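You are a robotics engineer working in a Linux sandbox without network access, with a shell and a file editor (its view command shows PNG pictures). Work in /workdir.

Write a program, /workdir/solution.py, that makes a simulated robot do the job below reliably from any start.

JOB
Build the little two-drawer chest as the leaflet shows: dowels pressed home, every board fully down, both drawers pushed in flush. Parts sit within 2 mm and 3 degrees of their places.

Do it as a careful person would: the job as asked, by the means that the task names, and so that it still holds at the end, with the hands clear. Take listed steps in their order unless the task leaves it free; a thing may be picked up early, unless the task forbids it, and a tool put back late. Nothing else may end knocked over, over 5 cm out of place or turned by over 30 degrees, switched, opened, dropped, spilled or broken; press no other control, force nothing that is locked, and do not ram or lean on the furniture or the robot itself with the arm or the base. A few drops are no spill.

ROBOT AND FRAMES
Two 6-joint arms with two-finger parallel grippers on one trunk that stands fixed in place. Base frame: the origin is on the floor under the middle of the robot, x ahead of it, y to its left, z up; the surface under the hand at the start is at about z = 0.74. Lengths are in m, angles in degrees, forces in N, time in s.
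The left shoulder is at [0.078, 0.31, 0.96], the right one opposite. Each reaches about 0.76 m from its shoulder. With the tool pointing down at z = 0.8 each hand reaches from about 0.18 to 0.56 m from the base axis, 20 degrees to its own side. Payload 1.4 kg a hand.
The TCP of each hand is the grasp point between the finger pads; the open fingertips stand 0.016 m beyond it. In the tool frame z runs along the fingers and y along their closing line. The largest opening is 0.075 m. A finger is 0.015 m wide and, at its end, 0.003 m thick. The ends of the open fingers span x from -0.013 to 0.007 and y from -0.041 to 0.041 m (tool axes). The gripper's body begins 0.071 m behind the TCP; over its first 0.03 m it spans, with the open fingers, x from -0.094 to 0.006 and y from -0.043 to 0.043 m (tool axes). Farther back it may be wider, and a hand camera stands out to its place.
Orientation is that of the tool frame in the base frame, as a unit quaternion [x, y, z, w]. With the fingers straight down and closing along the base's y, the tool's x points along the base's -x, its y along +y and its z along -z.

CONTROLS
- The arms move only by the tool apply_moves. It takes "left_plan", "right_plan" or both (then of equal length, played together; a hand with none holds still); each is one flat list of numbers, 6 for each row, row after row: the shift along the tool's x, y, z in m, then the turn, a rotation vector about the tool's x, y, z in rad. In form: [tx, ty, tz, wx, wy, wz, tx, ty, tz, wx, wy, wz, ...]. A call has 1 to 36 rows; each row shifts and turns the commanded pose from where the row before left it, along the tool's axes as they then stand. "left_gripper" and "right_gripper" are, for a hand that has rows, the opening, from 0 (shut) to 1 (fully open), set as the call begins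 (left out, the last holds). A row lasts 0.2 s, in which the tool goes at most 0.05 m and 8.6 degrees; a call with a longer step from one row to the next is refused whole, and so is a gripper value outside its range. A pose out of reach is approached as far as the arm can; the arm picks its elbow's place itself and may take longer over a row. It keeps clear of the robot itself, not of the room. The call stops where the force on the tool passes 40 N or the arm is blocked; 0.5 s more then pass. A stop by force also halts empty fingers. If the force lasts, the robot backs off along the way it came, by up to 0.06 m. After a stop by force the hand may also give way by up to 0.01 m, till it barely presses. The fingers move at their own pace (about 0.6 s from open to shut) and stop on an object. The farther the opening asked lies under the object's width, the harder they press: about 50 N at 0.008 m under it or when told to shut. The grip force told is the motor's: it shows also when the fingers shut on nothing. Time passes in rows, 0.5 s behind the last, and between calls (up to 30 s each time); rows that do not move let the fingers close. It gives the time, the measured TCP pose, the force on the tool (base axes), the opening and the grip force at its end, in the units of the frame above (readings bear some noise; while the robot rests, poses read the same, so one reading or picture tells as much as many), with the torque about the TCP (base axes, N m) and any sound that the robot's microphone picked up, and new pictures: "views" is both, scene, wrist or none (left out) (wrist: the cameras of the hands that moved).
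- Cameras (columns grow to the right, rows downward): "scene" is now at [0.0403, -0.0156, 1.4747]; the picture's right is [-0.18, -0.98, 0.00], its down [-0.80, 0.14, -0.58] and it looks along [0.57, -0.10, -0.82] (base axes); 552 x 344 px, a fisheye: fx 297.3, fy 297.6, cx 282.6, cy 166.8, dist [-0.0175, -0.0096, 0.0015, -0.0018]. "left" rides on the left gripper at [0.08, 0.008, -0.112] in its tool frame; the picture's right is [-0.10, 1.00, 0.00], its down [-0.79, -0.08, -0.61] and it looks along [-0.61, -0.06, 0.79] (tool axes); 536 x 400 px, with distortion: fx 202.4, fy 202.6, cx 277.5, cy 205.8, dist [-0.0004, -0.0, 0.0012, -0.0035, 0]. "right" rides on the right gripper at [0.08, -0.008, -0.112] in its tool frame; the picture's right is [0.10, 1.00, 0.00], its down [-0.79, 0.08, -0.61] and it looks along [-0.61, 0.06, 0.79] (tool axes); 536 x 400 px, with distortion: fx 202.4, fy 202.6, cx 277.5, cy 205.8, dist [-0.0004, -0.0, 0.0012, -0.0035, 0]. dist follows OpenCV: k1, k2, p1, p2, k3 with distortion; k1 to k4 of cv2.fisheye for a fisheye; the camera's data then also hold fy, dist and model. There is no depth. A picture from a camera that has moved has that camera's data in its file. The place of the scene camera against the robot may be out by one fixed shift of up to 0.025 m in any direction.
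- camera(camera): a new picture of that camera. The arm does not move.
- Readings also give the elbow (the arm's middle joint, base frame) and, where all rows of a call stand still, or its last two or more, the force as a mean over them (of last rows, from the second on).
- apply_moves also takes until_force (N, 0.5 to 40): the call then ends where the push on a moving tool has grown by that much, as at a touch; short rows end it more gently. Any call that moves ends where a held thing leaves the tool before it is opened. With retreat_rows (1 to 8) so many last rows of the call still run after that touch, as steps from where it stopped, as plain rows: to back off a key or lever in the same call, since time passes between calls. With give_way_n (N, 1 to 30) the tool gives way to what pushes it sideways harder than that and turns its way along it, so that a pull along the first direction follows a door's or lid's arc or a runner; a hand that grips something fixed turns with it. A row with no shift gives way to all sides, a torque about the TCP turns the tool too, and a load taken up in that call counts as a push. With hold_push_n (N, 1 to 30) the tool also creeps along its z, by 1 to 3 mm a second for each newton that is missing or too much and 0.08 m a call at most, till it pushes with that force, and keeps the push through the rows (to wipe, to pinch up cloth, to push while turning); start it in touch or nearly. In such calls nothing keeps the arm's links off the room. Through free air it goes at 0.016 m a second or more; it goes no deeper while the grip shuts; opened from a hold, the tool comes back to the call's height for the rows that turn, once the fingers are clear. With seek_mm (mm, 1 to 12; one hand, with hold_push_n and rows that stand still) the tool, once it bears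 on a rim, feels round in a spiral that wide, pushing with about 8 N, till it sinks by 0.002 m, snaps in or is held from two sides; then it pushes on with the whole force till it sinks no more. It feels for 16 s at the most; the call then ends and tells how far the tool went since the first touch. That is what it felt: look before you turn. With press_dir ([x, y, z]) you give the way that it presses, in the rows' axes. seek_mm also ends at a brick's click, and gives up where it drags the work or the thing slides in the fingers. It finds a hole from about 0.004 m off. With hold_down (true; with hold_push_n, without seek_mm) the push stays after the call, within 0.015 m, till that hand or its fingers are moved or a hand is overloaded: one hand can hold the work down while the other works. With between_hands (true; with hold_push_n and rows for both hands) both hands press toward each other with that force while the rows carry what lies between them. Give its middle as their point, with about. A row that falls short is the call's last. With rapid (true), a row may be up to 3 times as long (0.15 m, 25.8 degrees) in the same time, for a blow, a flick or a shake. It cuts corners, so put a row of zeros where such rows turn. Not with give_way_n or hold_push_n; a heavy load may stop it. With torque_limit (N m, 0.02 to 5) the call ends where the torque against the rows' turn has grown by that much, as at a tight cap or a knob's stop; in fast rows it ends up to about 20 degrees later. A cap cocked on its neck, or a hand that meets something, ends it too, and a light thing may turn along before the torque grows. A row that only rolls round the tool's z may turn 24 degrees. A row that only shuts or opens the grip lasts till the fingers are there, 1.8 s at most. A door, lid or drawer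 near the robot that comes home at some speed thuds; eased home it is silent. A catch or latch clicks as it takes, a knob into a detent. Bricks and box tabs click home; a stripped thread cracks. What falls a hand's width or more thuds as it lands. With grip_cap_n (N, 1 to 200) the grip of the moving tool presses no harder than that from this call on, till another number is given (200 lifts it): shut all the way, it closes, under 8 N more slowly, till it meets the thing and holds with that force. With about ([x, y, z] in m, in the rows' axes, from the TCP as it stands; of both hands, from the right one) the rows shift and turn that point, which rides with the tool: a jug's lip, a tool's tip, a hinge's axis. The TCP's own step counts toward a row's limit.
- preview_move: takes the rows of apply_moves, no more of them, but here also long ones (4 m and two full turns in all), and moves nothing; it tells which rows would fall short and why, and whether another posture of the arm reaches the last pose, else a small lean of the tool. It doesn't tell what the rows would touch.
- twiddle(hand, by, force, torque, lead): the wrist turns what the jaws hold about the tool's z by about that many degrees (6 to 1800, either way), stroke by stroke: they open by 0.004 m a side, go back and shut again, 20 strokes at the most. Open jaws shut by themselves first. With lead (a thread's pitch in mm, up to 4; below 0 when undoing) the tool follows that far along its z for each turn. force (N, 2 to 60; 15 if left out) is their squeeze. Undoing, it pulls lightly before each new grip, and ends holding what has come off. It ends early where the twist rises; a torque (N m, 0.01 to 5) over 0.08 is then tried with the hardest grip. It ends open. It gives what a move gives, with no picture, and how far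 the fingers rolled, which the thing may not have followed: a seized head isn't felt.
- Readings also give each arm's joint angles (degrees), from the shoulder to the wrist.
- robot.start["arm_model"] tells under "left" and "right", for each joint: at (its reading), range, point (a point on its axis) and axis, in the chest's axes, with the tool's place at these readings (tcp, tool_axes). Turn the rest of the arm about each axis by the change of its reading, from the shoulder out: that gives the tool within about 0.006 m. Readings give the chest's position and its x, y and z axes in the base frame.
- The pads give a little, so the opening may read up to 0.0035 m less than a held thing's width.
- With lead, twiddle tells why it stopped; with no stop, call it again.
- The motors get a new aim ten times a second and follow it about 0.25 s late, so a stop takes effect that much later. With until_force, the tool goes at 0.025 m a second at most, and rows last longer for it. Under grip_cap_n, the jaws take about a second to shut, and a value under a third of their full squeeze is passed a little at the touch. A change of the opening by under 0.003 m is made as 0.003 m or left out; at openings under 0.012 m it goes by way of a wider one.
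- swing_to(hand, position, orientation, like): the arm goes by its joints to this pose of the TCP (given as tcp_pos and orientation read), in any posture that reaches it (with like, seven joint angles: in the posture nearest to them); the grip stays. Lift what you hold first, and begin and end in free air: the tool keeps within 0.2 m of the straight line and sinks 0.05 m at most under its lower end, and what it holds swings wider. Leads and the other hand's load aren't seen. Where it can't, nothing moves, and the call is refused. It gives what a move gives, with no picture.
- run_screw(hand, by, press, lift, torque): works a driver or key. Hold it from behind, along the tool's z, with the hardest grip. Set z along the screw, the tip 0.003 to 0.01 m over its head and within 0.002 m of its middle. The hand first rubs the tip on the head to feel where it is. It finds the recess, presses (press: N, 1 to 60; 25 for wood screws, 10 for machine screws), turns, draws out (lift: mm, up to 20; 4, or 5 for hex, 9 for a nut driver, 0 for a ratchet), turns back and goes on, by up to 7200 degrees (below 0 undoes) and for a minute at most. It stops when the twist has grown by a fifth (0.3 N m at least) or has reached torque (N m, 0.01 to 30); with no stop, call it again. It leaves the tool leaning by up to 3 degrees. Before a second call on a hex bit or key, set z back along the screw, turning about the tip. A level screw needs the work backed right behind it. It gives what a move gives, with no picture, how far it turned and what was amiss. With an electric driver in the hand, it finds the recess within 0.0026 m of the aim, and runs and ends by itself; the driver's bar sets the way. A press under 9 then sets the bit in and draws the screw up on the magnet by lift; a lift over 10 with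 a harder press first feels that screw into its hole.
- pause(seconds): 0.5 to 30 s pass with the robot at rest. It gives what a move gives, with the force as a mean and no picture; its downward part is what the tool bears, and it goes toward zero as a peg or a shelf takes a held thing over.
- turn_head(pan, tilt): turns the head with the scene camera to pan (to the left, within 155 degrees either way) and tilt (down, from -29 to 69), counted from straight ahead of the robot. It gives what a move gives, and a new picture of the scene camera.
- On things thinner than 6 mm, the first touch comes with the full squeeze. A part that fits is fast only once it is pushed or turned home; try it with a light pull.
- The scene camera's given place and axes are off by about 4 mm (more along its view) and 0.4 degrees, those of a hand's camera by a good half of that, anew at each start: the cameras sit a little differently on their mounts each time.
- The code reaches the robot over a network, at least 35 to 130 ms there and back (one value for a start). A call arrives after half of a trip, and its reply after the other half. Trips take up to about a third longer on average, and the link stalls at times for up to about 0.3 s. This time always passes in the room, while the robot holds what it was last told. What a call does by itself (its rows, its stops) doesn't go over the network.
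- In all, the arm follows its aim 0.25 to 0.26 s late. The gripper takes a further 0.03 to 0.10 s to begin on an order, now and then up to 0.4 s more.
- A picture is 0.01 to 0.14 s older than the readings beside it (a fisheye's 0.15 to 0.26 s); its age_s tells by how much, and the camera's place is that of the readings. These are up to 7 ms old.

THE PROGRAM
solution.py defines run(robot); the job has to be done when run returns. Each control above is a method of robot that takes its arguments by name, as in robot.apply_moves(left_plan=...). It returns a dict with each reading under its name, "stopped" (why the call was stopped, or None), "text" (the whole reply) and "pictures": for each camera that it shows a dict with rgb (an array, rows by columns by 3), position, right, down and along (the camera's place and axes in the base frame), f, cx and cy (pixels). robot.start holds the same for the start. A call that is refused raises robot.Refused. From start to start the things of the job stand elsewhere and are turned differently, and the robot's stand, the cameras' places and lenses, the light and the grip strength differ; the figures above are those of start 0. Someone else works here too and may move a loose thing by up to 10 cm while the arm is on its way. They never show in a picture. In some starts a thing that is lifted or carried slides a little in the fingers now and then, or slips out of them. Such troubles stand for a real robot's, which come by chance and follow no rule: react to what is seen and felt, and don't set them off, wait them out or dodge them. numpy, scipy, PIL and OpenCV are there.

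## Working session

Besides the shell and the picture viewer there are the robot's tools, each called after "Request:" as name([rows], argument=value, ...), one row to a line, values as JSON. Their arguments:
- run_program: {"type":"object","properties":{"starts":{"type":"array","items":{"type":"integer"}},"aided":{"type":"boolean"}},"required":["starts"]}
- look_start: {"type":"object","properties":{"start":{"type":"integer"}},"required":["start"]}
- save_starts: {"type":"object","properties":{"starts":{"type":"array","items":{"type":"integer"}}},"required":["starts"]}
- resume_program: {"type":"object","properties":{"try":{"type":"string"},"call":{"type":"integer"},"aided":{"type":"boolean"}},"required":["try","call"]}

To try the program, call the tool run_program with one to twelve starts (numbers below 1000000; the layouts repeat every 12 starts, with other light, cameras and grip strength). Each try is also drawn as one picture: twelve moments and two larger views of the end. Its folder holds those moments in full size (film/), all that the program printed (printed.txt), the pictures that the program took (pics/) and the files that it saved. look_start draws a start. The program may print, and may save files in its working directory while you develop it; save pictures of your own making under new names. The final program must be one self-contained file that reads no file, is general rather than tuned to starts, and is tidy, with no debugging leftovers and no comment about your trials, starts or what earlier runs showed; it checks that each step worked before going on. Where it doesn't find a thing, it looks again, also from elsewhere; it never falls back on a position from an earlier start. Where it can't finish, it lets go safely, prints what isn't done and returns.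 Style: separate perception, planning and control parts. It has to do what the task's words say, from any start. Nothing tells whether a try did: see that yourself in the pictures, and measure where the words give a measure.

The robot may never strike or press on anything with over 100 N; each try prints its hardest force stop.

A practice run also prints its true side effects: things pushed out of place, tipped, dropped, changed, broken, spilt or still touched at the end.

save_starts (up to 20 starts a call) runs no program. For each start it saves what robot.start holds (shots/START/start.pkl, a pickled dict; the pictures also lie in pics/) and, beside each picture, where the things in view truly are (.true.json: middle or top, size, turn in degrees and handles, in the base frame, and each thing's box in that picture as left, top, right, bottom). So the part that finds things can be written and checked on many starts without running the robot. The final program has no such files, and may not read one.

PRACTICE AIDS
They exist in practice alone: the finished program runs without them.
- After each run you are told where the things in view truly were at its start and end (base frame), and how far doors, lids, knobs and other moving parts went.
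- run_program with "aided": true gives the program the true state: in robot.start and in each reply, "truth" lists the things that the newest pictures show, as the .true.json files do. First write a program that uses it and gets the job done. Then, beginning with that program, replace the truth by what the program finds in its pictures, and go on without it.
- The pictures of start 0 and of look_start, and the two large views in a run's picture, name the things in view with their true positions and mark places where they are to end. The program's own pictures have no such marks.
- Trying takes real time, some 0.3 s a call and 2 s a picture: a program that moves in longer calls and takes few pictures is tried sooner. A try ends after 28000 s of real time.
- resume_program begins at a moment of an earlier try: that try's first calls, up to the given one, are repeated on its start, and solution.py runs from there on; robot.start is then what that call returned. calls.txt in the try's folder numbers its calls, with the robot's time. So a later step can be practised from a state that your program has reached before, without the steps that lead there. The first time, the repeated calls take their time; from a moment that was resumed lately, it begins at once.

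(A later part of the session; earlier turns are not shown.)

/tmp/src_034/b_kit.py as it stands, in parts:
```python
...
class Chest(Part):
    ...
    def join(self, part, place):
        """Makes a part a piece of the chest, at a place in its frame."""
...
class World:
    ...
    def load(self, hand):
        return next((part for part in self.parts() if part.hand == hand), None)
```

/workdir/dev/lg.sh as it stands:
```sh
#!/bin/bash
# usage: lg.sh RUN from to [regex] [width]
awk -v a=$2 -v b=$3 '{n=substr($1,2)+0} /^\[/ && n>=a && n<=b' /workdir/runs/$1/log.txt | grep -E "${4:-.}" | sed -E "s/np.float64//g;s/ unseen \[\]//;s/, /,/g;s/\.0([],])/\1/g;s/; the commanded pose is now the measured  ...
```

```bash
cd /workdir; cat dev/ins.sh; dev/lg.sh 034_start122 60 90 'entry|bear|join|== ' 250; for r in runs/03[234]_*; do echo -n "${r#runs/} "; grep "== join dowel" $r/log.txt | sed -E 's/.*\) \(\[([-0-9.]+), ([-0-9.]+), ([-0-9.]+)\], [-0-9.]+, ([0-9]+)\) \(\[.*/\3:\4/' | tr '\n' ' '; echo; done; cat dev/probe.py | grep -n "def true_of" -A14
```

```text
#!/bin/bash
# summary of dowel insertions: ins.sh RUNPREFIX
for f in runs/$1*/log.txt; do echo "--- $f"; sed 's/, /,/g' $f | awk '/ entry /{e=e " E" $5 $8 $9} / bear /{n++; last=$10} /== join dowel/{print $1,e,"pushes",n,last,"->",$7; e="";n=0} /TROUBLE/{print}' | sed 's/\.0\b//g' | cut -c1-200; done
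68 == insert ('left',[1.8,0.3,15.1],[0.25,0.01,0.97],16.0) (-42,0)
79 entry l [1.2,-0.8,-4.2] tilt [0.4,-0] [0,1,7] ([44,-1,28],54,5) ([85,0,8],0,0)
79 == drive ('left',[1.8,0.1,15],[0.2,-0.01,0.98],16.0) (-42,0)
80 bear l 6 foot [0.6,-1.1,-6.6] tilt [0.1,0] [-3,1,12] 0 true ([44,-1,26],54,5) ([85,0,8],0,0)
81 bear l 3 foot [0.6,-0.6,-10.6] tilt [0.5,0] [0,0,12] 1 true ([44,0,22],55,4) ([85,0,8],0,0)
82 bear l 4 foot [-0.1,-0.4,-12.6] tilt [0.1,0.1] [0,0,18] 1 true ([44,0,21],55,5) ([85,0,8],0,0)
86 == join dowel ([-41.3,-0.7,21.2],[0.2,0.3,0]) ([44,0,21],55,4) ([85.2,0.2,0.3],[-0,0,0]) ([85,0,8],0,0)
86 == pick [-11.4,-47.4,4.2] [-11,-48,4] left -0.9 True known 5 empty 5
032_start108 21.0:177 21.0:178 21.0:0 23.0:176 
032_start109 22.0:179 23.0:2 21.0:179 22.0:6 21.0:176 22.0:1 
032_start110 23.0:7 23.0:3 21.0:180 22.0:180 21.0:1 21.0:0 
032_start111 22.0:180 22.0:1 21.0:1 23.0:2 21.0:180 22.0:179 
033_start108 21.0:178 21.0:1 21.0:179 21.0:1 21.0:1 21.0:0 
033_start110 21.0:1 21.0:1 21.0:179 21.0:179 21.0:0 21.0:178 
033_start112 21.0:180 21.0:178 21.0:2 21.0:179 21.0:177 21.0:0 
033_start113 21.0:178 21.0:0 21.0:179 21.0:1 21.0:2 21.0:1 
034_start114 21.0:0 21.0:0 21.0:1 21.0:2 21.0:1 
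034_start115 21.0:2 21.0:177 21.0:179 21.0:1 21.0:180 21.0:179 
034_start116 21.0:179 21.0:179 21.0:2 21.0:0 21.0:180 21.0:0 
034_start117 21.0:0 21.0:179 21.0:2 21.0:1 21.0:179 21.0:1 
034_start118 21.0:0 21.0:179 21.0:179 21.0:1 21.0:2 21.0:1 
034_start119 21.0:2 21.0:2 21.0:2 21.0:180 21.0:1 21.0:178 
034_start120 21.0:179 21.0:1 21.0:0 21.0:179 21.0:179 21.0:1 
034_start121 21.0:178 21.0:179 21.0:178 21.0:178 21.0:4 21.0:2 
034_start122 21.0:4 21.0:1 21.0:2 21.0:2 21.0:0 21.0:1 
034_start123 21.0:3 21.0:0 21.0:0 21.0:1 21.0:1 21.0:179 
034_start124 21.0:179 21.0:1 21.0:1 21.0:180 21.0:0 21.0:177 
034_start125 21.0:0 21.0:180 21.0:178 21.0:1 23.0:1 
39:def true_of(part):
40-    B=true_board(); key=part.name.split()[-1].replace('chest','plinth'); ts=[t for t in P.truth if key in t['name']]
41-    if B is None or not ts: return None,
42-    cs=[apply(inverse(B),t['centre']) for t in ts]; i=int(np.argmin([np.linalg.norm(c-part.pose[:3,3]) for c in cs]))
43-    return mm(cs[i]),float(round(ts[i]['yaw']-heading(B)/DEG+90,1)),ts[i]['tilt']
44-def wrap(cls,name,after=None,before=None):
45-    f=getattr(cls,name)
46-    def g(self,*a,**k):
47-        if before: before(self,*a,**k)
48-        r=f(self,*a,**k)
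49-        if after: after(self,r,*a,**k)
50-        return r
51-    setattr(cls,name,g)
52-def after_look(rig,r,*hands):
53-    os.makedirs('ov',exist_ok=True)
```

```bash
cd /workdir; cat > /tmp/q.py <<'E'
import pickle,sys,numpy as np
for run in sys.argv[1:]:
    L=pickle.load(open(f'/workdir/runs/{run}/log.pkl','rb'))
    last={}
    print(run)
    for i,(n,a,r) in enumerate(L):
        for t in r.get('truth',[]):
            if 'dowel' in t['name'] and 'holder' not in t['name'] and abs(t['centre'][2]-0.770)<0.003:
                tl=min(t['tilt'],180-t['tilt'])
                last.setdefault(t['name'],[]).append((i,tl))
    for k,v in last.items():
        out=[v[0]]+[b for a,b in zip(v,v[1:]) if a[1]!=b[1]]+[v[-1]]
        print(' ',k,out[:30])
print([t for t in L[100][2]['truth'] if 'dowel' in t['name']][:2])
E
python3 /tmp/q.py 034_start122 034_start121 034_start123 034_start124
```

```text
034_start122
  fluted dowel [(81, 4), (82, 5), (84, 4), (144, 3), (147, 1), (148, 3), (148, 1), (149, 3), (149, 2), (150, 3), (150, 1), (151, 3), (151, 1), (152, 3), (152, 1), (153, 3), (153, 1), (154, 3), (154, 1), (155, 3), (155, 1), (156, 3), (156, 1), (157, 3), (157, 1), (158, 3), (158, 1), (159, 3), (159, 1), (160, 3)]
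034_start121
  fluted dowel [(169, 1), (170, 5), (171, 6), (172, 2), (249, 1), (263, 0), (263, 1), (264, 0), (264, 1), (266, 0), (266, 1), (334, 0), (334, 1), (335, 0), (335, 1), (336, 0), (336, 1), (337, 0), (337, 1), (342, 2), (342, 1), (343, 3), (343, 1), (344, 3), (344, 1), (345, 2), (345, 1), (346, 2), (346, 1), (347, 2)]
034_start123
  fluted dowel [(152, 2), (154, 3), (182, 2), (215, 0), (215, 2), (216, 0), (216, 2), (217, 0), (217, 2), (218, 0), (218, 2), (219, 0), (219, 2), (220, 0), (220, 2), (221, 0), (221, 2), (222, 0), (222, 2), (223, 0), (223, 2), (224, 0), (224, 2), (225, 0), (225, 2), (226, 0), (226, 2), (227, 0), (227, 2), (228, 0)]
034_start124
  fluted dowel [(134, 1), (284, 2), (284, 1), (285, 2), (285, 1), (396, 0), (396, 1), (397, 0), (397, 1), (398, 0), (398, 1), (399, 0), (399, 1), (400, 0), (400, 1), (400, 0), (401, 1), (401, 0), (402, 1), (402, 0), (403, 1), (403, 0), (404, 1), (404, 0), (405, 1), (405, 0), (438, 1), (439, 0), (439, 1), (440, 0)]
[{'name': 'fluted dowel', 'centre': [0.353, -0.014, 0.753], 'size': [0.008, 0.008, 0.03], 'yaw': 87.0, 'tilt': 90, 'foot_top_z': [0.748, 0.758]}, {'name': 'fluted dowel', 'centre': [0.418, -0.128, 0.872], 'size': [0.008, 0.008, 0.03], 'yaw': -103.0, 'tilt': 105, 'foot_top_z': [0.863, 0.88]}]
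```

```bash
cd /workdir; cat src/d_vision.py
```

```text
# ======================================================================================
# Perception: pictures, outlines of the parts in them, and fits of poses to the outlines
# ======================================================================================

# Usual log brightness and log red/blue ratio of each material; unknown for OTHER.
TINT = np.array([[np.nan, np.nan], [0, 0.05], [-0.8, -0.45], [-0.4, 0.6], [-0.4, 0.3],
                 [-1.6, 0.05], [-1.2, 0.65], [-0.15, 0.0]])
BOX_EDGES = [(axis, a, b) for axis in range(3) for a in (0, 1) for b in (0, 1)]


class Picture:
    """One picture, its lens, and the camera's pose in the board frame."""

    def __init__(self, data, hand=None):
        self.hand = hand
        self.rgb = data['rgb'].astype(np.float32)
        self.size = np.array(self.rgb.shape[1::-1])
        self.focal = np.array([data['f'], data.get('fy', data['f'])])
        self.centre = np.array([data['cx'], data['cy']])
        self.dist = np.r_[data.get('dist', ()), np.zeros(5)][:5]
        self.fisheye = data.get('model') == 'fisheye'
        u, _, v = np.linalg.svd(np.array([data['right'], data['down'], data['along']]).T)
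        self.given = pose(data['position'], u @ v)
        self.pose = self.given
        self.cov = self.solids = self.free = self.outline = self.counts = None
        self.blockers, self.sound = [], False

    def bend(self, xy):
        r2 = np.sum(xy * xy, axis=-1, keepdims=True)
        if self.fisheye:
            r = np.sqrt(r2) + 1e-12
            angle = np.arctan(r)
            return xy * angle * np.polyval(np.r_[self.dist[3::-1], 1], angle ** 2) / r
        k1, k2, p1, p2, k3 = self.dist
        p = np.array([p2, p1])
        return xy * (1 + r2 * (k1 + r2 * (k2 + r2 * k3)) + 2 * (xy @ p)[..., None]) + p * r2

    def project(self, points):
        """Pixels and depths of points of the board frame."""
        local = (points - self.pose[:3, 3]) @ self.pose[:3, :3]
        depth = local[..., 2]
        xy = np.clip(local[..., :2] / np.maximum(depth, 1e-4)[..., None], -8, 8)
        return self.bend(xy) * self.focal + self.centre, depth

    def rays(self, pixels):
        """Directions through pixels, scaled to unit depth."""
        bent = (np.asarray(pixels, float) - self.centre) / self.focal
        if self.fisheye:
            r = np.linalg.norm(bent, axis=-1, keepdims=True) + 1e-12
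            angle = r
            for _ in range(4):
                angle = r / np.polyval(np.r_[self.dist[3::-1], 1], angle ** 2)
            xy = bent * np.tan(np.minimum(angle, 1.5)) / r
        else:
            xy = bent
            for _ in range(3):
                xy = xy + bent - self.bend(xy)
        return np.concatenate([xy, np.ones_like(xy[..., :1])], axis=-1) @ self.pose[:3, :3].T

    def on_level(self, pixels, z):
        rays = self.rays(pixels)
        return self.pose[:3, 3] + rays * ((z - self.pose[2, 3]) / rays[..., 2:])

    def inside(self, pixels, margin=2):
        return np.all((pixels > margin) & (pixels < self.size - 1 - margin), axis=-1)

    def sample(self, pixels, image=None):
        image = self.rgb if image is None else image
        flat = pixels.reshape(-1, pixels.shape[-2], 2).astype(np.float32)
        values = cv2.remap(image, flat, None, cv2.INTER_LINEAR, borderMode=cv2.BORDER_REPLICATE)
        return values.reshape(pixels.shape[:-1] + image.shape[2:])


class Solids:
    """The boxes of some parts as they stand, for rays and distances."""

    def __init__(self, parts, bulk=True):
        rows = [(part, lo, hi, colour) for part in parts for lo, hi, colour in part.boxes + part.bulk * bulk]
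        self.parts = [row[0] for row in rows]
        self.axes = np.array([part.pose[:3, :3] for part in self.parts]).reshape(-1, 3, 3)
        self.middle = np.array([apply(part.pose, (lo + hi) / 2) for part, lo, hi, _ in rows]).reshape(-1, 3)
        self.half = np.array([(hi - lo) / 2 for _, lo, hi, _ in rows]).reshape(-1, 3)
        self.colour = np.array([row[3] for row in rows] + [OTHER])

    def cast(self, origin, rays):
        """For each ray the depth of the first hit, the box (-1 for none) and its face."""
        shape = rays.shape[:-1]
        rays = rays.reshape(-1, 3).astype(np.float32)
        start = np.einsum('bji,bj->bi', self.axes, origin - self.middle)
        enters, leave = [], np.inf
        for axis in range(3):
            slope = 1 / (rays @ self.axes[:, :, axis].T.astype(np.float32) + np.float32(1e-9))
            middle = -start[:, axis].astype(np.float32) * slope
            reach = self.half[:, axis].astype(np.float32) * np.abs(slope)
            enters.append(middle - reach)
            leave = np.minimum(leave, middle + reach)
        enter = np.maximum(np.maximum(enters[0], enters[1]), enters[2])
        enter[(enter > leave) | (enter < 0.02)] = np.inf
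        box = enter.argmin(axis=1)
        row = np.arange(len(box))
        depth = enter[row, box]
        face = np.argmax([e[row, box] for e in enters], axis=0)
        none = np.isinf(depth)
        return depth.reshape(shape), np.where(none, -1, box).reshape(shape), np.where(none, 0, face).reshape(shape)

    def distance(self, points, far=0.04, steep=1.0):
        """Signed distance of each point from the nearest box, up to a limit; heights count steep times."""
        flat = points.reshape(-1, 3).astype(np.float32)
        order = np.argsort(flat[:, 1])
        x, y, z = ordered = np.ascontiguousarray(flat[order].T)
        least = np.full(len(flat), far, np.float32)
        reach = np.einsum('bij,bj->bi', np.abs(self.axes), self.half) + far
        low, high = self.middle - reach, self.middle + reach
        for b in np.flatnonzero(np.all((high > ordered.min(axis=1)) & (low < ordered.max(axis=1)), axis=1)):
            i, j = np.searchsorted(y, np.float32([low[b, 1], high[b, 1]]))
            near = i + np.flatnonzero((z[i:j] < high[b, 2]) & (x[i:j] > low[b, 0]) & (x[i:j] < high[b, 0]))
            beyond = np.abs(self.axes[b].T @ (ordered[:, near] - self.middle[b][:, None])) - self.half[b][:, None]
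            beyond[np.abs(self.axes[b, 2]).argmax()] *= steep
            outside = np.sqrt(np.square(np.maximum(beyond, 0)).sum(axis=0))
            least[near] = np.minimum(least[near], outside + np.minimum(beyond.max(axis=0), 0))
        result = np.empty_like(least)
        result[order] = least
        return result.reshape(points.shape[:-1])


def box_pieces(picture, part):
    """Short pieces (from, to) of the box edges of a part that face the camera."""
    eye = apply(inverse(part.pose), picture.pose[:3, 3])
    lines = []
    for lo, hi, _ in part.boxes:
        ends = (lo, hi)
        facing = (eye < lo, eye > hi)
        for axis, a, b in BOX_EDGES:
            i, j = (axis + 1) % 3, (axis + 2) % 3
            if facing[a][i] or facing[b][j]:
                line = np.array([lo, hi])
                line[:, i], line[:, j] = ends[a][i], ends[b][j]
                lines.append(line)
    if not lines:
        return np.zeros((0, 2, 3))
    lines = apply(part.pose, np.array(lines))
    share = np.linspace(0, 1, 41)
    pixels, depth = picture.project(lines[:, :1] + share[:, None] * (lines[:, 1:] - lines[:, :1]))
    seen = picture.inside(pixels, -10) & (depth > 0.02)
    lengths = np.linalg.norm(np.diff(pixels, axis=1), axis=2) * (seen[:, 1:] & seen[:, :-1])
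    pieces = [np.zeros((0, 2, 3))]
    for line, run in zip(lines, np.c_[np.zeros(len(lines)), np.cumsum(lengths, axis=1)]):
        if run[-1] > 7:
            cuts = np.interp(np.linspace(1.5, run[-1] - 1.5, int(run[-1] / 16) + 2), run, share)
            points = line[0] + cuts[:, None] * (line[1] - line[0])
            pieces.append(np.stack([points[:-1], points[1:]], axis=1))
    return np.concatenate(pieces)


def round_pieces(picture, points):
    """Short pieces of the outline of a convex round piece, with its inside on their left."""
    pixels, depth = picture.project(points)
    if depth.min() < 0.02 or not picture.inside(pixels).any():
        return np.zeros((0, 2, 3))
    hull = cv2.convexHull(pixels.astype(np.float32), clockwise=True, returnPoints=False)[:, 0]
    hull = np.r_[hull, hull[0]]
    run = np.r_[0, np.cumsum(np.linalg.norm(np.diff(pixels[hull], axis=0), axis=1))]
    if run[-1] < 11:
        return np.zeros((0, 2, 3))
    middles = np.linspace(0, run[-1], max(6, int(run[-1] / 4)), endpoint=False)
    at = (middles[:, None] + [-0.8, 0.8]) % run[-1]
    return np.stack([np.interp(at, run, points[hull, axis]) for axis in range(3)], axis=-1)


class Outline:
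    """The pieces of outline that a picture should show of some parts."""

    def __init__(self, picture, parts, solids):
        pieces, owner, colour = [np.zeros((0, 2, 3))], [], []
        for index, part in enumerate(parts):
            if part.edges:
                groups = [(round_pieces(picture, apply(part.pose, points)), c) for points, c in part.rounds]
                for found, c in groups + [(box_pieces(picture, part), -1)]:
                    pieces.append(found)
                    owner += [index] * len(found)
                    colour += [c] * len(found)
        pieces, owner, colour = np.concatenate(pieces), np.array(owner, int), np.array(colour, int)
        pixels, depth = picture.project(pieces)
        along = unit(pixels[:, 1] - pixels[:, 0] + 1e-9)
        normal = np.c_[-along[:, 1], along[:, 0]]
        across = pixels[:, :, None] + np.array([-2.6, -0.8, 0.8, 2.6])[:, None] * normal[:, None, None]
        hit, box, face = solids.cast(picture.pose[:3, 3], picture.rays(across))
        label, seen = box * 3 + face, solids.colour[box]
        is_round = colour >= 0
        hidden = hit < (depth * 0.96 - 0.002)[:, :, None]
        grazing = picture.focal[0] * 0.06
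        near = np.abs(hit - depth[:, :, None]) < depth[:, :, None] / grazing
        index_of = {id(part): index for index, part in enumerate(parts)}
        own = np.array([index_of.get(id(part), -1) for part in solids.parts] + [-1])[box] == owner[:, None, None]
        step = (label[:, :, 1] != label[:, :, 2]) & np.any((own & near)[:, :, 1:3], axis=2)
        flush = (face[:, :, 1] == face[:, :, 2]) & (seen[:, :, 1] == seen[:, :, 2]) & np.all(near[:, :, 1:3], axis=2)
        step &= ~(flush & np.all(own[:, :, 1:3], axis=2))
        contrast = seen[:, :, 1] != seen[:, :, 2]
        alone = (label[:, :, 0] == label[:, :, 1]) & (label[:, :, 2] == label[:, :, 3])
        plain = (seen[:, :, 0] == seen[:, :, 1]) & (seen[:, :, 2] == seen[:, :, 3])
        good_box = np.all(step & (alone | (contrast & plain)), axis=1) & np.all(seen[:, 0] == seen[:, 1], axis=1)
        covered = hit < (depth - 0.0006 - depth / picture.focal[0])[:, :, None]
        sunk = np.any(covered[:, :, 1], axis=1) & (colour != BLACK)
        good_round = ~sunk & ~np.any(hidden[:, :, :2] | (hidden & ~own)[:, :, 2:], axis=(1, 2))
        keep = np.where(is_round, good_round, good_box) & np.all(picture.inside(pixels, 4), axis=1)
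        sides = np.c_[np.where(is_round, colour, seen[:, 0, 1]), seen[:, 0, 2]]

        self.picture, self.owner, self.sides = picture, owner[keep], sides[keep]
        self.pixels, self.normal, self.points = pixels[keep], normal[keep], pieces[keep].mean(axis=1)
        self.noise = np.where(is_round, 0.5, np.where(np.all(alone & contrast, axis=1), 0.3, 0.55))[keep]
        moved = picture.project(self.points[:, None] + np.vstack([np.zeros(3), 1e-4 * np.eye(3)]))[0]
        self.slope = np.einsum('nij,nj->ni', moved[:, 1:] - moved[:, :1], self.normal) / 1e-4
        self.trust = np.zeros(len(self.owner))

    def search(self, reach):
        """The four likeliest edges across each piece: their offsets in pixels and their weights."""
        if len(self.owner) == 0:
            return np.zeros((0, 4)), np.zeros((0, 4))
        steps = np.arange(-reach - 2, reach + 2.1, 0.5)
        share = np.linspace(0, 1, 7)[:, None]
        line = self.pixels[:, :1] + share * (self.pixels[:, 1:] - self.pixels[:, :1])
        profile = self.picture.sample(line[:, :, None] + steps[:, None] * self.normal[:, None, None]).mean(axis=1)
        change = profile[:, 3:] + profile[:, 2:-1] - profile[:, 1:-2] - profile[:, :-3]
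        strength = np.sqrt(np.square(change).mean(axis=2)) / 2
        before, middle, after = strength[:, :-2], strength[:, 1:-1], strength[:, 2:]
        fine = 0.25 * (after - before) / np.maximum(2 * middle - before - after, 1e-3)
        offsets = (steps[2:-3] + 0.25) + np.clip(fine, -0.25, 0.25)
        logs = np.log(profile + 12)
        jump = logs[:, :-5] - logs[:, 5:]
        light, tint = jump.mean(axis=2), jump[..., 0] - jump[..., 2]
        expected = TINT[self.sides[:, 0]] - TINT[self.sides[:, 1]]
        misfit = np.square((light - expected[:, :1]) / 0.6) + np.square((tint - 0.8 * expected[:, 1:]) / 0.28)
        match = np.where(np.isnan(misfit), 0.4, 0.04 + np.exp(-0.5 * np.nan_to_num(misfit)))
        weights = np.where((middle >= before) & (middle > after), match * middle ** 2 / (middle ** 2 + 36), 0)
        best = np.argsort(-weights * (1 - 0.3 * np.abs(offsets) / reach), axis=1)[:, :4]
        return np.take_along_axis(offsets, best, 1), np.take_along_axis(weights, best, 1)

    def jacobian(self, T):
        """Pixels that each piece moves for a step of a frame T that carries it."""
        return np.c_[self.slope @ T[:3, :3], np.cross(self.points - T[:3, 3], self.slope) @ T[:3, :3]]


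def agreement(offsets, weights, moved, width):
    """Weight of each found edge when the pieces have moved so far."""
    return weights * np.exp(-0.5 * np.square((offsets - moved[..., None]) / width))


def solve_offsets(J, offsets, weights, noise, mean, cov, widths, starts):
    """The robust step that lays the pieces on their edges, and its information matrix."""
    prior = np.linalg.inv(cov)
    trials = [np.zeros(len(mean))]
    if starts:
        draws = np.random.default_rng(0).standard_normal((starts, len(mean))) @ np.linalg.cholesky(cov).T + mean
        scores = agreement(offsets, weights, draws @ J.T, widths[0]).max(axis=2).sum(axis=1)
        trials += list(draws[np.argsort(-scores)[:5]])
    best = None
    rows = np.arange(len(J))
    for step in trials:
        for width in widths:
            for _ in range(2):
                support = agreement(offsets, weights, J @ step, width)
                choice = support.argmax(axis=1)
                trust = support[rows, choice] / (support.sum(axis=1) + 0.12)
                scale = trust / (noise ** 2 + max(width - 0.7, 0) ** 2)
                information = J.T @ (J * scale[:, None])
                step = np.linalg.solve(information + prior, J.T @ (scale * offsets[rows, choice]) + prior @ mean)
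        score = 3 * trust.sum() - 0.5 * (step - mean) @ prior @ (step - mean)
        if best is None or score > best[0]:
            best = score, step, information, trust
    return best[1:]


def fit(pictures, parts, free=(), blockers=()):
    """Adjusts the pictures' cameras and the free parts to the edges; all need a covariance.

    A held part rides on the camera of its hand, another on its base.  Returns for each part
    the number of pieces of outline that were looked for and the number found.
    """
    blocks = list(pictures) + list(free)
    cameras = {picture.hand: picture for picture in pictures}
    carrier = {id(part): cameras.get(part.hand) if part.hand else part.base for part in list(parts) + list(blockers)}
    size = 6 * len(blocks)
    cov = np.zeros((size, size))
    for i, block in enumerate(blocks):
        cov[6 * i:6 * i + 6, 6 * i:6 * i + 6] = block.cov
    total = np.zeros(size)
    reach = None
    for round_number in range(4):
        solids = Solids(list(parts) + list(blockers), bulk=False)
        outlines = [Outline(picture, parts, solids) for picture in pictures]
        J = np.zeros((sum(len(o.owner) for o in outlines), size))
        first = 0
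        for outline in outlines:
            rows = slice(first, first + len(outline.owner))
            first = rows.stop
            for i, block in enumerate(blocks):
                rides = np.array([part is block or carrier[id(part)] is block for part in parts], float)
                sign = rides[outline.owner] - (block is outline.picture)
                J[rows, 6 * i:6 * i + 6] = sign[:, None] * outline.jacobian(block.pose)
        owner = np.concatenate([o.owner for o in outlines])
        if len(J) == 0:
            trust, information = np.zeros(0), 0
            break
        if reach is None:
            doubts = np.sqrt(np.sum(J @ cov * J, axis=1))
            doubt = max(np.percentile(doubts[owner == i], 80) for i in np.unique(owner))
            reach = int(np.clip(2.5 * doubt + 2, 4, 36))
        offsets, weights = map(np.concatenate, zip(*(outline.search(reach) for outline in outlines)))
        noise = np.concatenate([outline.noise for outline in outlines])
        widths = np.geomspace(np.clip(reach / 4, 1.2, 4), 0.7, 3 if reach <= 4 else 5)
        starts = 0 if reach <= 5 else min(25 * reach, 600)
        step, information, trust = solve_offsets(J, offsets, weights, noise, -total, cov, widths, starts)
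        total += step
        for i, block in enumerate(blocks):
            before, block.pose = block.pose, block.pose @ step_pose(step[6 * i:6 * i + 6])
            for part in list(parts) + list(blockers):
                if carrier[id(part)] is block:
                    part.pose = block.pose @ inverse(before) @ part.pose
        moved = np.abs(J @ step).max()
        if moved < 0.7 and reach <= 6:
            break
        reach = 4 if moved < 8 else 6
    after = np.linalg.inv(information + np.linalg.inv(cov))
    for i, block in enumerate(blocks):
        block.cov = after[6 * i:6 * i + 6, 6 * i:6 * i + 6]
    first = 0
    for outline in outlines:
        outline.trust = trust[first:first + len(outline.owner)]
        outline.picture.outline = outline
        first += len(outline.owner)
    return {part: (int(np.sum(owner == i)), int(np.sum(trust[owner == i] > 0.4))) for i, part in enumerate(parts)}


def refine(pictures, parts, free, blockers):
    """Fits, but keeps only what the edges bear out.  Returns the parts that were found."""
    before = {part: (part.pose, part.cov) for part in free}
    for part in free:
        part.stir(0.1)
    counts = fit(pictures, parts, free, blockers)
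    seen = [part for part, (looked, found) in counts.items() if found >= max(6, 0.5 * looked)]
    for picture in pictures:
        found = (picture.outline.trust > 0.4) & np.array([part in seen for part in parts])[picture.outline.owner]
        picture.sound, picture.counts = found.sum() >= max(6, 0.36 * len(found)), counts
    for part in free:
        if part not in seen:
            part.pose, part.cov = before[part]
    return seen


def seek(pictures, part, others):
    """A clearly better pose, somewhat further afield, for a part whose outline was hardly found; or None."""
    looked, found = pictures[0].counts[part]
    if part.boxes and looked >= 14 and found < 0.68 * looked:
        for size in (3,) if part.base else (3, 9):
            twin = part.at(part.pose)
            twin.stir(size)
            wanted, got = fit(list(map(copy.copy, pictures)), [twin], [twin], list(map(copy.copy, others)))[twin]
            if got > max(0.58 * wanted, 1.15 * found + 4):
                return twin.pose
    return None


def observe(pictures, parts, blockers):
    """Refines the cameras and all parts but the first; does so anew if one of them has strayed."""
    before = [(thing, thing.pose, thing.cov) for thing in pictures + parts + blockers]
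    seen = refine(pictures, parts, parts[1:], blockers)
    places = {part: seek(pictures, part, [rest for rest in parts if rest is not part] + blockers) for part in parts[1:]}
    strays = {part: place for part, place in places.items() if place is not None}
    if strays:
        for thing, place, cov in before:
            thing.pose, thing.cov = strays.get(thing, place), cov
        for part in strays:
            part.stir(1)
        seen = refine(pictures, parts, parts[1:], blockers)
    for part, (looked, found) in pictures[0].counts.items():
        missing = looked >= 25 and found < 0.3 * looked and all(picture.sound for picture in pictures)
        part.lost = bool(part.boxes) and part not in seen and (part.lost or missing)
    return seen


def foresee(picture, part, base, blockers):
    """How uncertain the corners of a part would be against a base, going by one picture that is yet to be taken."""
    outline = Outline(picture, [part, base], Solids([part, base, *blockers], bulk=False))
    noise = np.hypot(outline.noise, 0.3 * MM * np.linalg.norm(outline.slope, axis=1))
    J = outline.jacobian(part.pose) / (noise * np.where(outline.sides[:, 0] == outline.sides[:, 1], 2, 1))[:, None]
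    prior = np.linalg.inv(part.play + spread(1.5, 1.5, 1.5, 0.5, 0.5, 0.5) * (1 if part.hand else 0.2))
    cov = sum(np.linalg.inv(J[outline.owner == i].T @ J[outline.owner == i] + prior) for i in (0, 1))
    levers = np.array([np.c_[np.eye(3), np.cross(np.eye(3), corner).T] for corner in part.shell(1.0)])
    return np.sqrt(np.einsum('nij,jk,nik->n', levers, cov, levers).mean())
```

```bash
cd /workdir; cat > dev/tilts.py <<'E'
import pickle,sys,numpy as np
for run in sys.argv[1:]:
    L=pickle.load(open(f'/workdir/runs/{run}/log.pkl','rb'))
    last={}
    print(run)
    for i,(n,a,r) in enumerate(L):
        T=r.get('truth',[]); pl=[t for t in T if 'plinth' in t['name']]
        if not pl: continue
        for t in T:
            if t['name']=='fluted dowel' and abs(t['centre'][2]-0.770)<0.003:
                d=np.subtract(t['centre'],pl[0]['centre'])*1000
                last.setdefault((int(d[0]>0),int(round(d[1]/127))),[]).append((i,min(t['tilt'],180-t['tilt'])))
    for k,v in last.items():
        out=[v[0]]+[b for a,b in zip(v,v[1:]) if a[1]!=b[1]]+[v[-1]]
        print(' ',k,' '.join(f'{a}:{b}' for a,b in out[:30]))
E
python3 dev/tilts.py 034_start122 034_start121 034_start123 034_start124 034_start119; cat dev/cr.py; dev/lg.sh 034_start122 66 87 'look' 250
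```

```text
034_start122
  (0, 0) 81:4 82:5 84:4 144:3 224:2 480:1 600:2 606:3 607:5 630:4 634:5 642:6 643:5 710:4 715:5 717:4 732:5 734:4 740:5 741:4 746:5 747:6 748:5 762:6 763:5 773:4 783:5 785:4 797:6 799:5
  (1, 0) 147:1 149:2 150:1 423:0 600:8 602:5 606:9 607:11 608:5 614:7 616:5 628:6 630:5 634:11 636:5 671:6 673:5 679:6 681:5 732:6 734:5 739:11 741:5 746:11 747:12 748:5 761:7 762:6 763:5 771:6
  (0, 1) 224:2 262:1 578:0 822:0
  (1, 1) 318:2 486:1 681:0 822:0
  (1, -1) 428:0 429:1 431:0 822:0
  (0, -1) 539:1 579:0 822:0
034_start121
  (1, -1) 169:1 170:5 171:6 172:2 249:1 627:0 713:0
  (0, -1) 263:0 265:1 266:0 267:1 334:0 713:0
  (0, 1) 342:2 343:3 345:2 357:1 659:0 743:0
  (1, 1) 415:2 463:1 739:0 743:0
  (1, 0) 509:5 512:4 620:3 646:2 687:2
  (0, 0) 628:1 629:2 648:1 687:1
034_start123
  (1, -1) 152:2 154:3 182:2 343:1 576:1
  (0, -1) 215:0 576:0
  (0, 0) 282:0 542:0
  (0, 1) 346:1 416:0 602:0
  (1, 1) 416:1 502:0 602:0
  (1, 0) 487:1 537:0 542:0
034_start124
  (0, 0) 134:1 471:0 722:0
  (1, 0) 212:1 396:0 722:0
  (0, 1) 283:1 284:2 286:1 607:0 787:3 793:1 798:1
  (1, 1) 399:1 400:0 798:0
  (1, -1) 484:0 755:0
  (0, -1) 618:3 619:4 621:3 664:2 719:1 755:1
034_start119
  (1, 1) 131:3 134:2 218:1 740:0 974:8 975:3 1001:3
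  (0, 1) 219:3 222:2 297:1 759:0 975:1 1001:1
  (0, -1) 304:3 305:2 417:1 918:4 935:3 936:2 940:2
  (1, -1) 385:0 918:2 940:2
  (1, 0) 475:1 794:3 812:2 830:1 834:1
  (0, 0) 740:1 741:2 757:1 834:1
import sys,cv2,numpy as np
# usage: cr.py run cols scale name[:x,y,w,h]... : montage of overlays
run,cols,sc=sys.argv[1],int(sys.argv[2]),float(sys.argv[3]); ims=[]
import glob
for a in sys.argv[4:]:
    n,*c=a.split(':'); f=glob.glob(f'/workdir/runs/{run}/ov/{int(n.rstrip("lr")):04d}_{n[-1] if n[-1] in "lr" else "?"}.jpg')[0]; im=cv2.imread(f)
    if c: x,y,w,h=map(int,c[0].split(',')); im=im[y:y+h,x:x+w]
    im=cv2.resize(im,None,fx=sc,fy=sc,interpolation=cv2.INTER_AREA); cv2.putText(im,n,(5,im.shape[0]-6),0,0.5,(0,255,255),1); ims.append(im)
H=max(i.shape[0] for i in ims);W=max(i.shape[1] for i in ims)
ims=[cv2.copyMakeBorder(i,0,H-i.shape[0],0,W-i.shape[1],0) for i in ims]
while len(ims)%cols: ims.append(np.zeros_like(ims[0]))
cv2.imwrite('/tmp/a.png',np.vstack([np.hstack(ims[r:r+cols]) for r in range(0,len(ims),cols)]))
68 look l [(278,316)] ('held',(10,7),[1.8,0.3,15.1],[0.25,0.01,0.97])
71 look l [(279,300),(245,269)] ('held',(15,14),[1.7,0.2,15.2],[0.22,0,0.98])
72 look l [(277,300),(244,271)] ('held',(15,14),[1.8,0.1,15],[0.2,-0,0.98])
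77 look l [(272,292),(216,250)] ('held',(15,14),[1.8,0.1,15],[0.2,-0.01,0.98])
79 look l [(261,279),(188,216)] ('held',(6,3),[1.8,0.1,15],[0.2,-0.01,0.98])
86 look l [(261,289),(246,277)]
```

```bash
cd /workdir; cat > /tmp/q.py <<'E'
import pickle,sys,numpy as np
run=sys.argv[1]
L=pickle.load(open(f'/workdir/runs/{run}/log.pkl','rb'))
for i in range(int(sys.argv[2]),int(sys.argv[3])):
    n,a,r=L[i]
    T=r.get('truth',[]); pl=[t for t in T if 'plinth' in t['name']]
    if not pl: print(i); continue
    c=np.array(pl[0]['centre'])
    print(i,(c*1000).round(),pl[0]['yaw'],[(t['name'][:6],((t['centre']-c)*1000).round().astype(int).tolist(),t['yaw'],t['tilt']) for t in T if (t['name']=='fluted dowel' or 'partition' in t['name']) and abs(t['centre'][1]-c[1])<0.02],r['left_wrist_force'])
E
python3 /tmp/q.py 034_start122 597 617;  python3 dev/cr.py 034_start122 2 1.0 599l 599r 603l 603r; ls runs/034_start122/ov | head -3
```

```text
597 [438. 201. 757.] -90.0 [('chest ', [-8, -1, 71], -90.0, 1), ('fluted', [-42, -1, 13], -35.0, 1), ('fluted', [30, 0, 13], -90.0, 0)] [0.6, -0.1, -2.6]
598 [438. 201. 757.] -90.0 [('chest ', [-7, -1, 73], -90.0, 0), ('fluted', [-42, -1, 13], -35.0, 1), ('fluted', [30, 0, 13], -90.0, 0)] [2.1, -0.7, -1.9]
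599 [438. 201. 757.] -90.0 [('chest ', [-7, -1, 73], -90.0, 0), ('fluted', [-42, -1, 13], -35.0, 1), ('fluted', [30, 0, 13], -90.0, 0)] [1.5, -0.5, -2.5]
600 [438. 201. 757.] -90.0 [('chest ', [-5, -1, 69], -90.0, 1), ('fluted', [-42, -1, 13], -35.0, 2), ('fluted', [32, 0, 13], -90.0, 8)] [-2.4, 0.4, 12.6]
601 [438. 201. 757.] -90.0 [('chest ', [-5, -1, 69], -90.0, 1), ('fluted', [-42, -1, 13], -35.0, 2), ('fluted', [32, 0, 13], -91.0, 8)] [-4.2, 0.9, 2.0]
602 [438. 201. 757.] -90.0 [('chest ', [-5, 0, 76], -90.0, 1), ('fluted', [-42, -1, 13], -35.0, 2), ('fluted', [31, 0, 13], -90.0, 5)] [-0.3, -0.5, -2.6]
603 [438. 201. 757.] -90.0 [('chest ', [-5, 0, 76], -90.0, 1), ('fluted', [-42, -1, 13], -35.0, 2), ('fluted', [31, 0, 13], -90.0, 5)] [-0.7, -0.9, -3.2]
604 [438. 201. 757.] -90.0 [('chest ', [-6, -1, 72], -90.0, 1), ('fluted', [-42, -1, 13], -35.0, 2), ('fluted', [31, 0, 13], -90.0, 5)] [-3.3, 1.3, -0.3]
605 [438. 201. 757.] -90.0 [('chest ', [-6, -1, 72], -90.0, 1), ('fluted', [-42, -1, 13], -35.0, 2), ('fluted', [31, 0, 13], -90.0, 5)] [-2.7, 1.1, -0.8]
606 [438. 201. 757.] -90.0 [('chest ', [-5, -1, 69], -90.0, 0), ('fluted', [-41, -1, 13], -35.0, 3), ('fluted', [32, 0, 13], -91.0, 9)] [-1.3, 1.3, 18.7]
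607 [438. 201. 757.] -90.0 [('chest ', [-4, -1, 69], -90.0, 1), ('fluted', [-41, -1, 13], -35.0, 5), ('fluted', [32, 0, 13], -91.0, 11)] [-0.9, -0.2, 4.2]
608 [438. 201. 757.] -90.0 [('chest ', [-5, -1, 74], -90.0, 0), ('fluted', [-41, -1, 13], -35.0, 5), ('fluted', [31, 0, 13], -91.0, 5)] [0.6, 0.1, -4.2]
609 [438. 201. 757.] -90.0 [('chest ', [-5, -1, 75], -90.0, 0), ('fluted', [-41, -1, 13], -35.0, 5), ('fluted', [31, 0, 13], -91.0, 5)] [0.6, 0.0, -2.4]
610 [438. 201. 757.] -90.0 [('chest ', [-5, -2, 74], -90.0, 1), ('fluted', [-41, -1, 13], -35.0, 5), ('fluted', [31, 0, 13], -91.0, 5)] [-0.8, 0.4, 0.5]
611 [438. 201. 757.] -90.0 [('chest ', [-7, -2, 72], -90.0, 0), ('fluted', [-41, -1, 13], -35.0, 5), ('fluted', [31, 0, 13], -91.0, 5)] [0.1, 0.4, -0.7]
612 [438. 201. 757.] -90.0 [('chest ', [-6, -1, 73], -90.0, 0), ('fluted', [-41, -1, 13], -35.0, 5), ('fluted', [31, 0, 13], -91.0, 5)] [-3.3, 0.8, -0.6]
613 [438. 201. 757.] -90.0 [('chest ', [-6, -1, 73], -90.0, 0), ('fluted', [-41, -1, 13], -35.0, 5), ('fluted', [31, 0, 13], -91.0, 5)] [-3.7, 0.9, -1.4]
614 [438. 201. 757.] -90.0 [('chest ', [-6, 0, 70], -90.0, 0), ('fluted', [-41, -1, 13], -35.0, 5), ('fluted', [31, 0, 13], -91.0, 7)] [1.4, -0.8, 19.6]
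615 [438. 201. 757.] -90.0 [('chest ', [-6, 0, 70], -90.0, 0), ('fluted', [-41, -1, 13], -35.0, 5), ('fluted', [31, 0, 13], -91.0, 7)] [-4.8, 0.2, 1.6]
616 [438. 201. 757.] -90.0 [('chest ', [-6, 0, 76], -90.0, 0), ('fluted', [-41, -1, 13], -35.0, 5), ('fluted', [31, 0, 13], -91.0, 5)] [1.1, 0.4, -3.0]
0004_l.jpg
0006_l.jpg
0008_l.jpg
```

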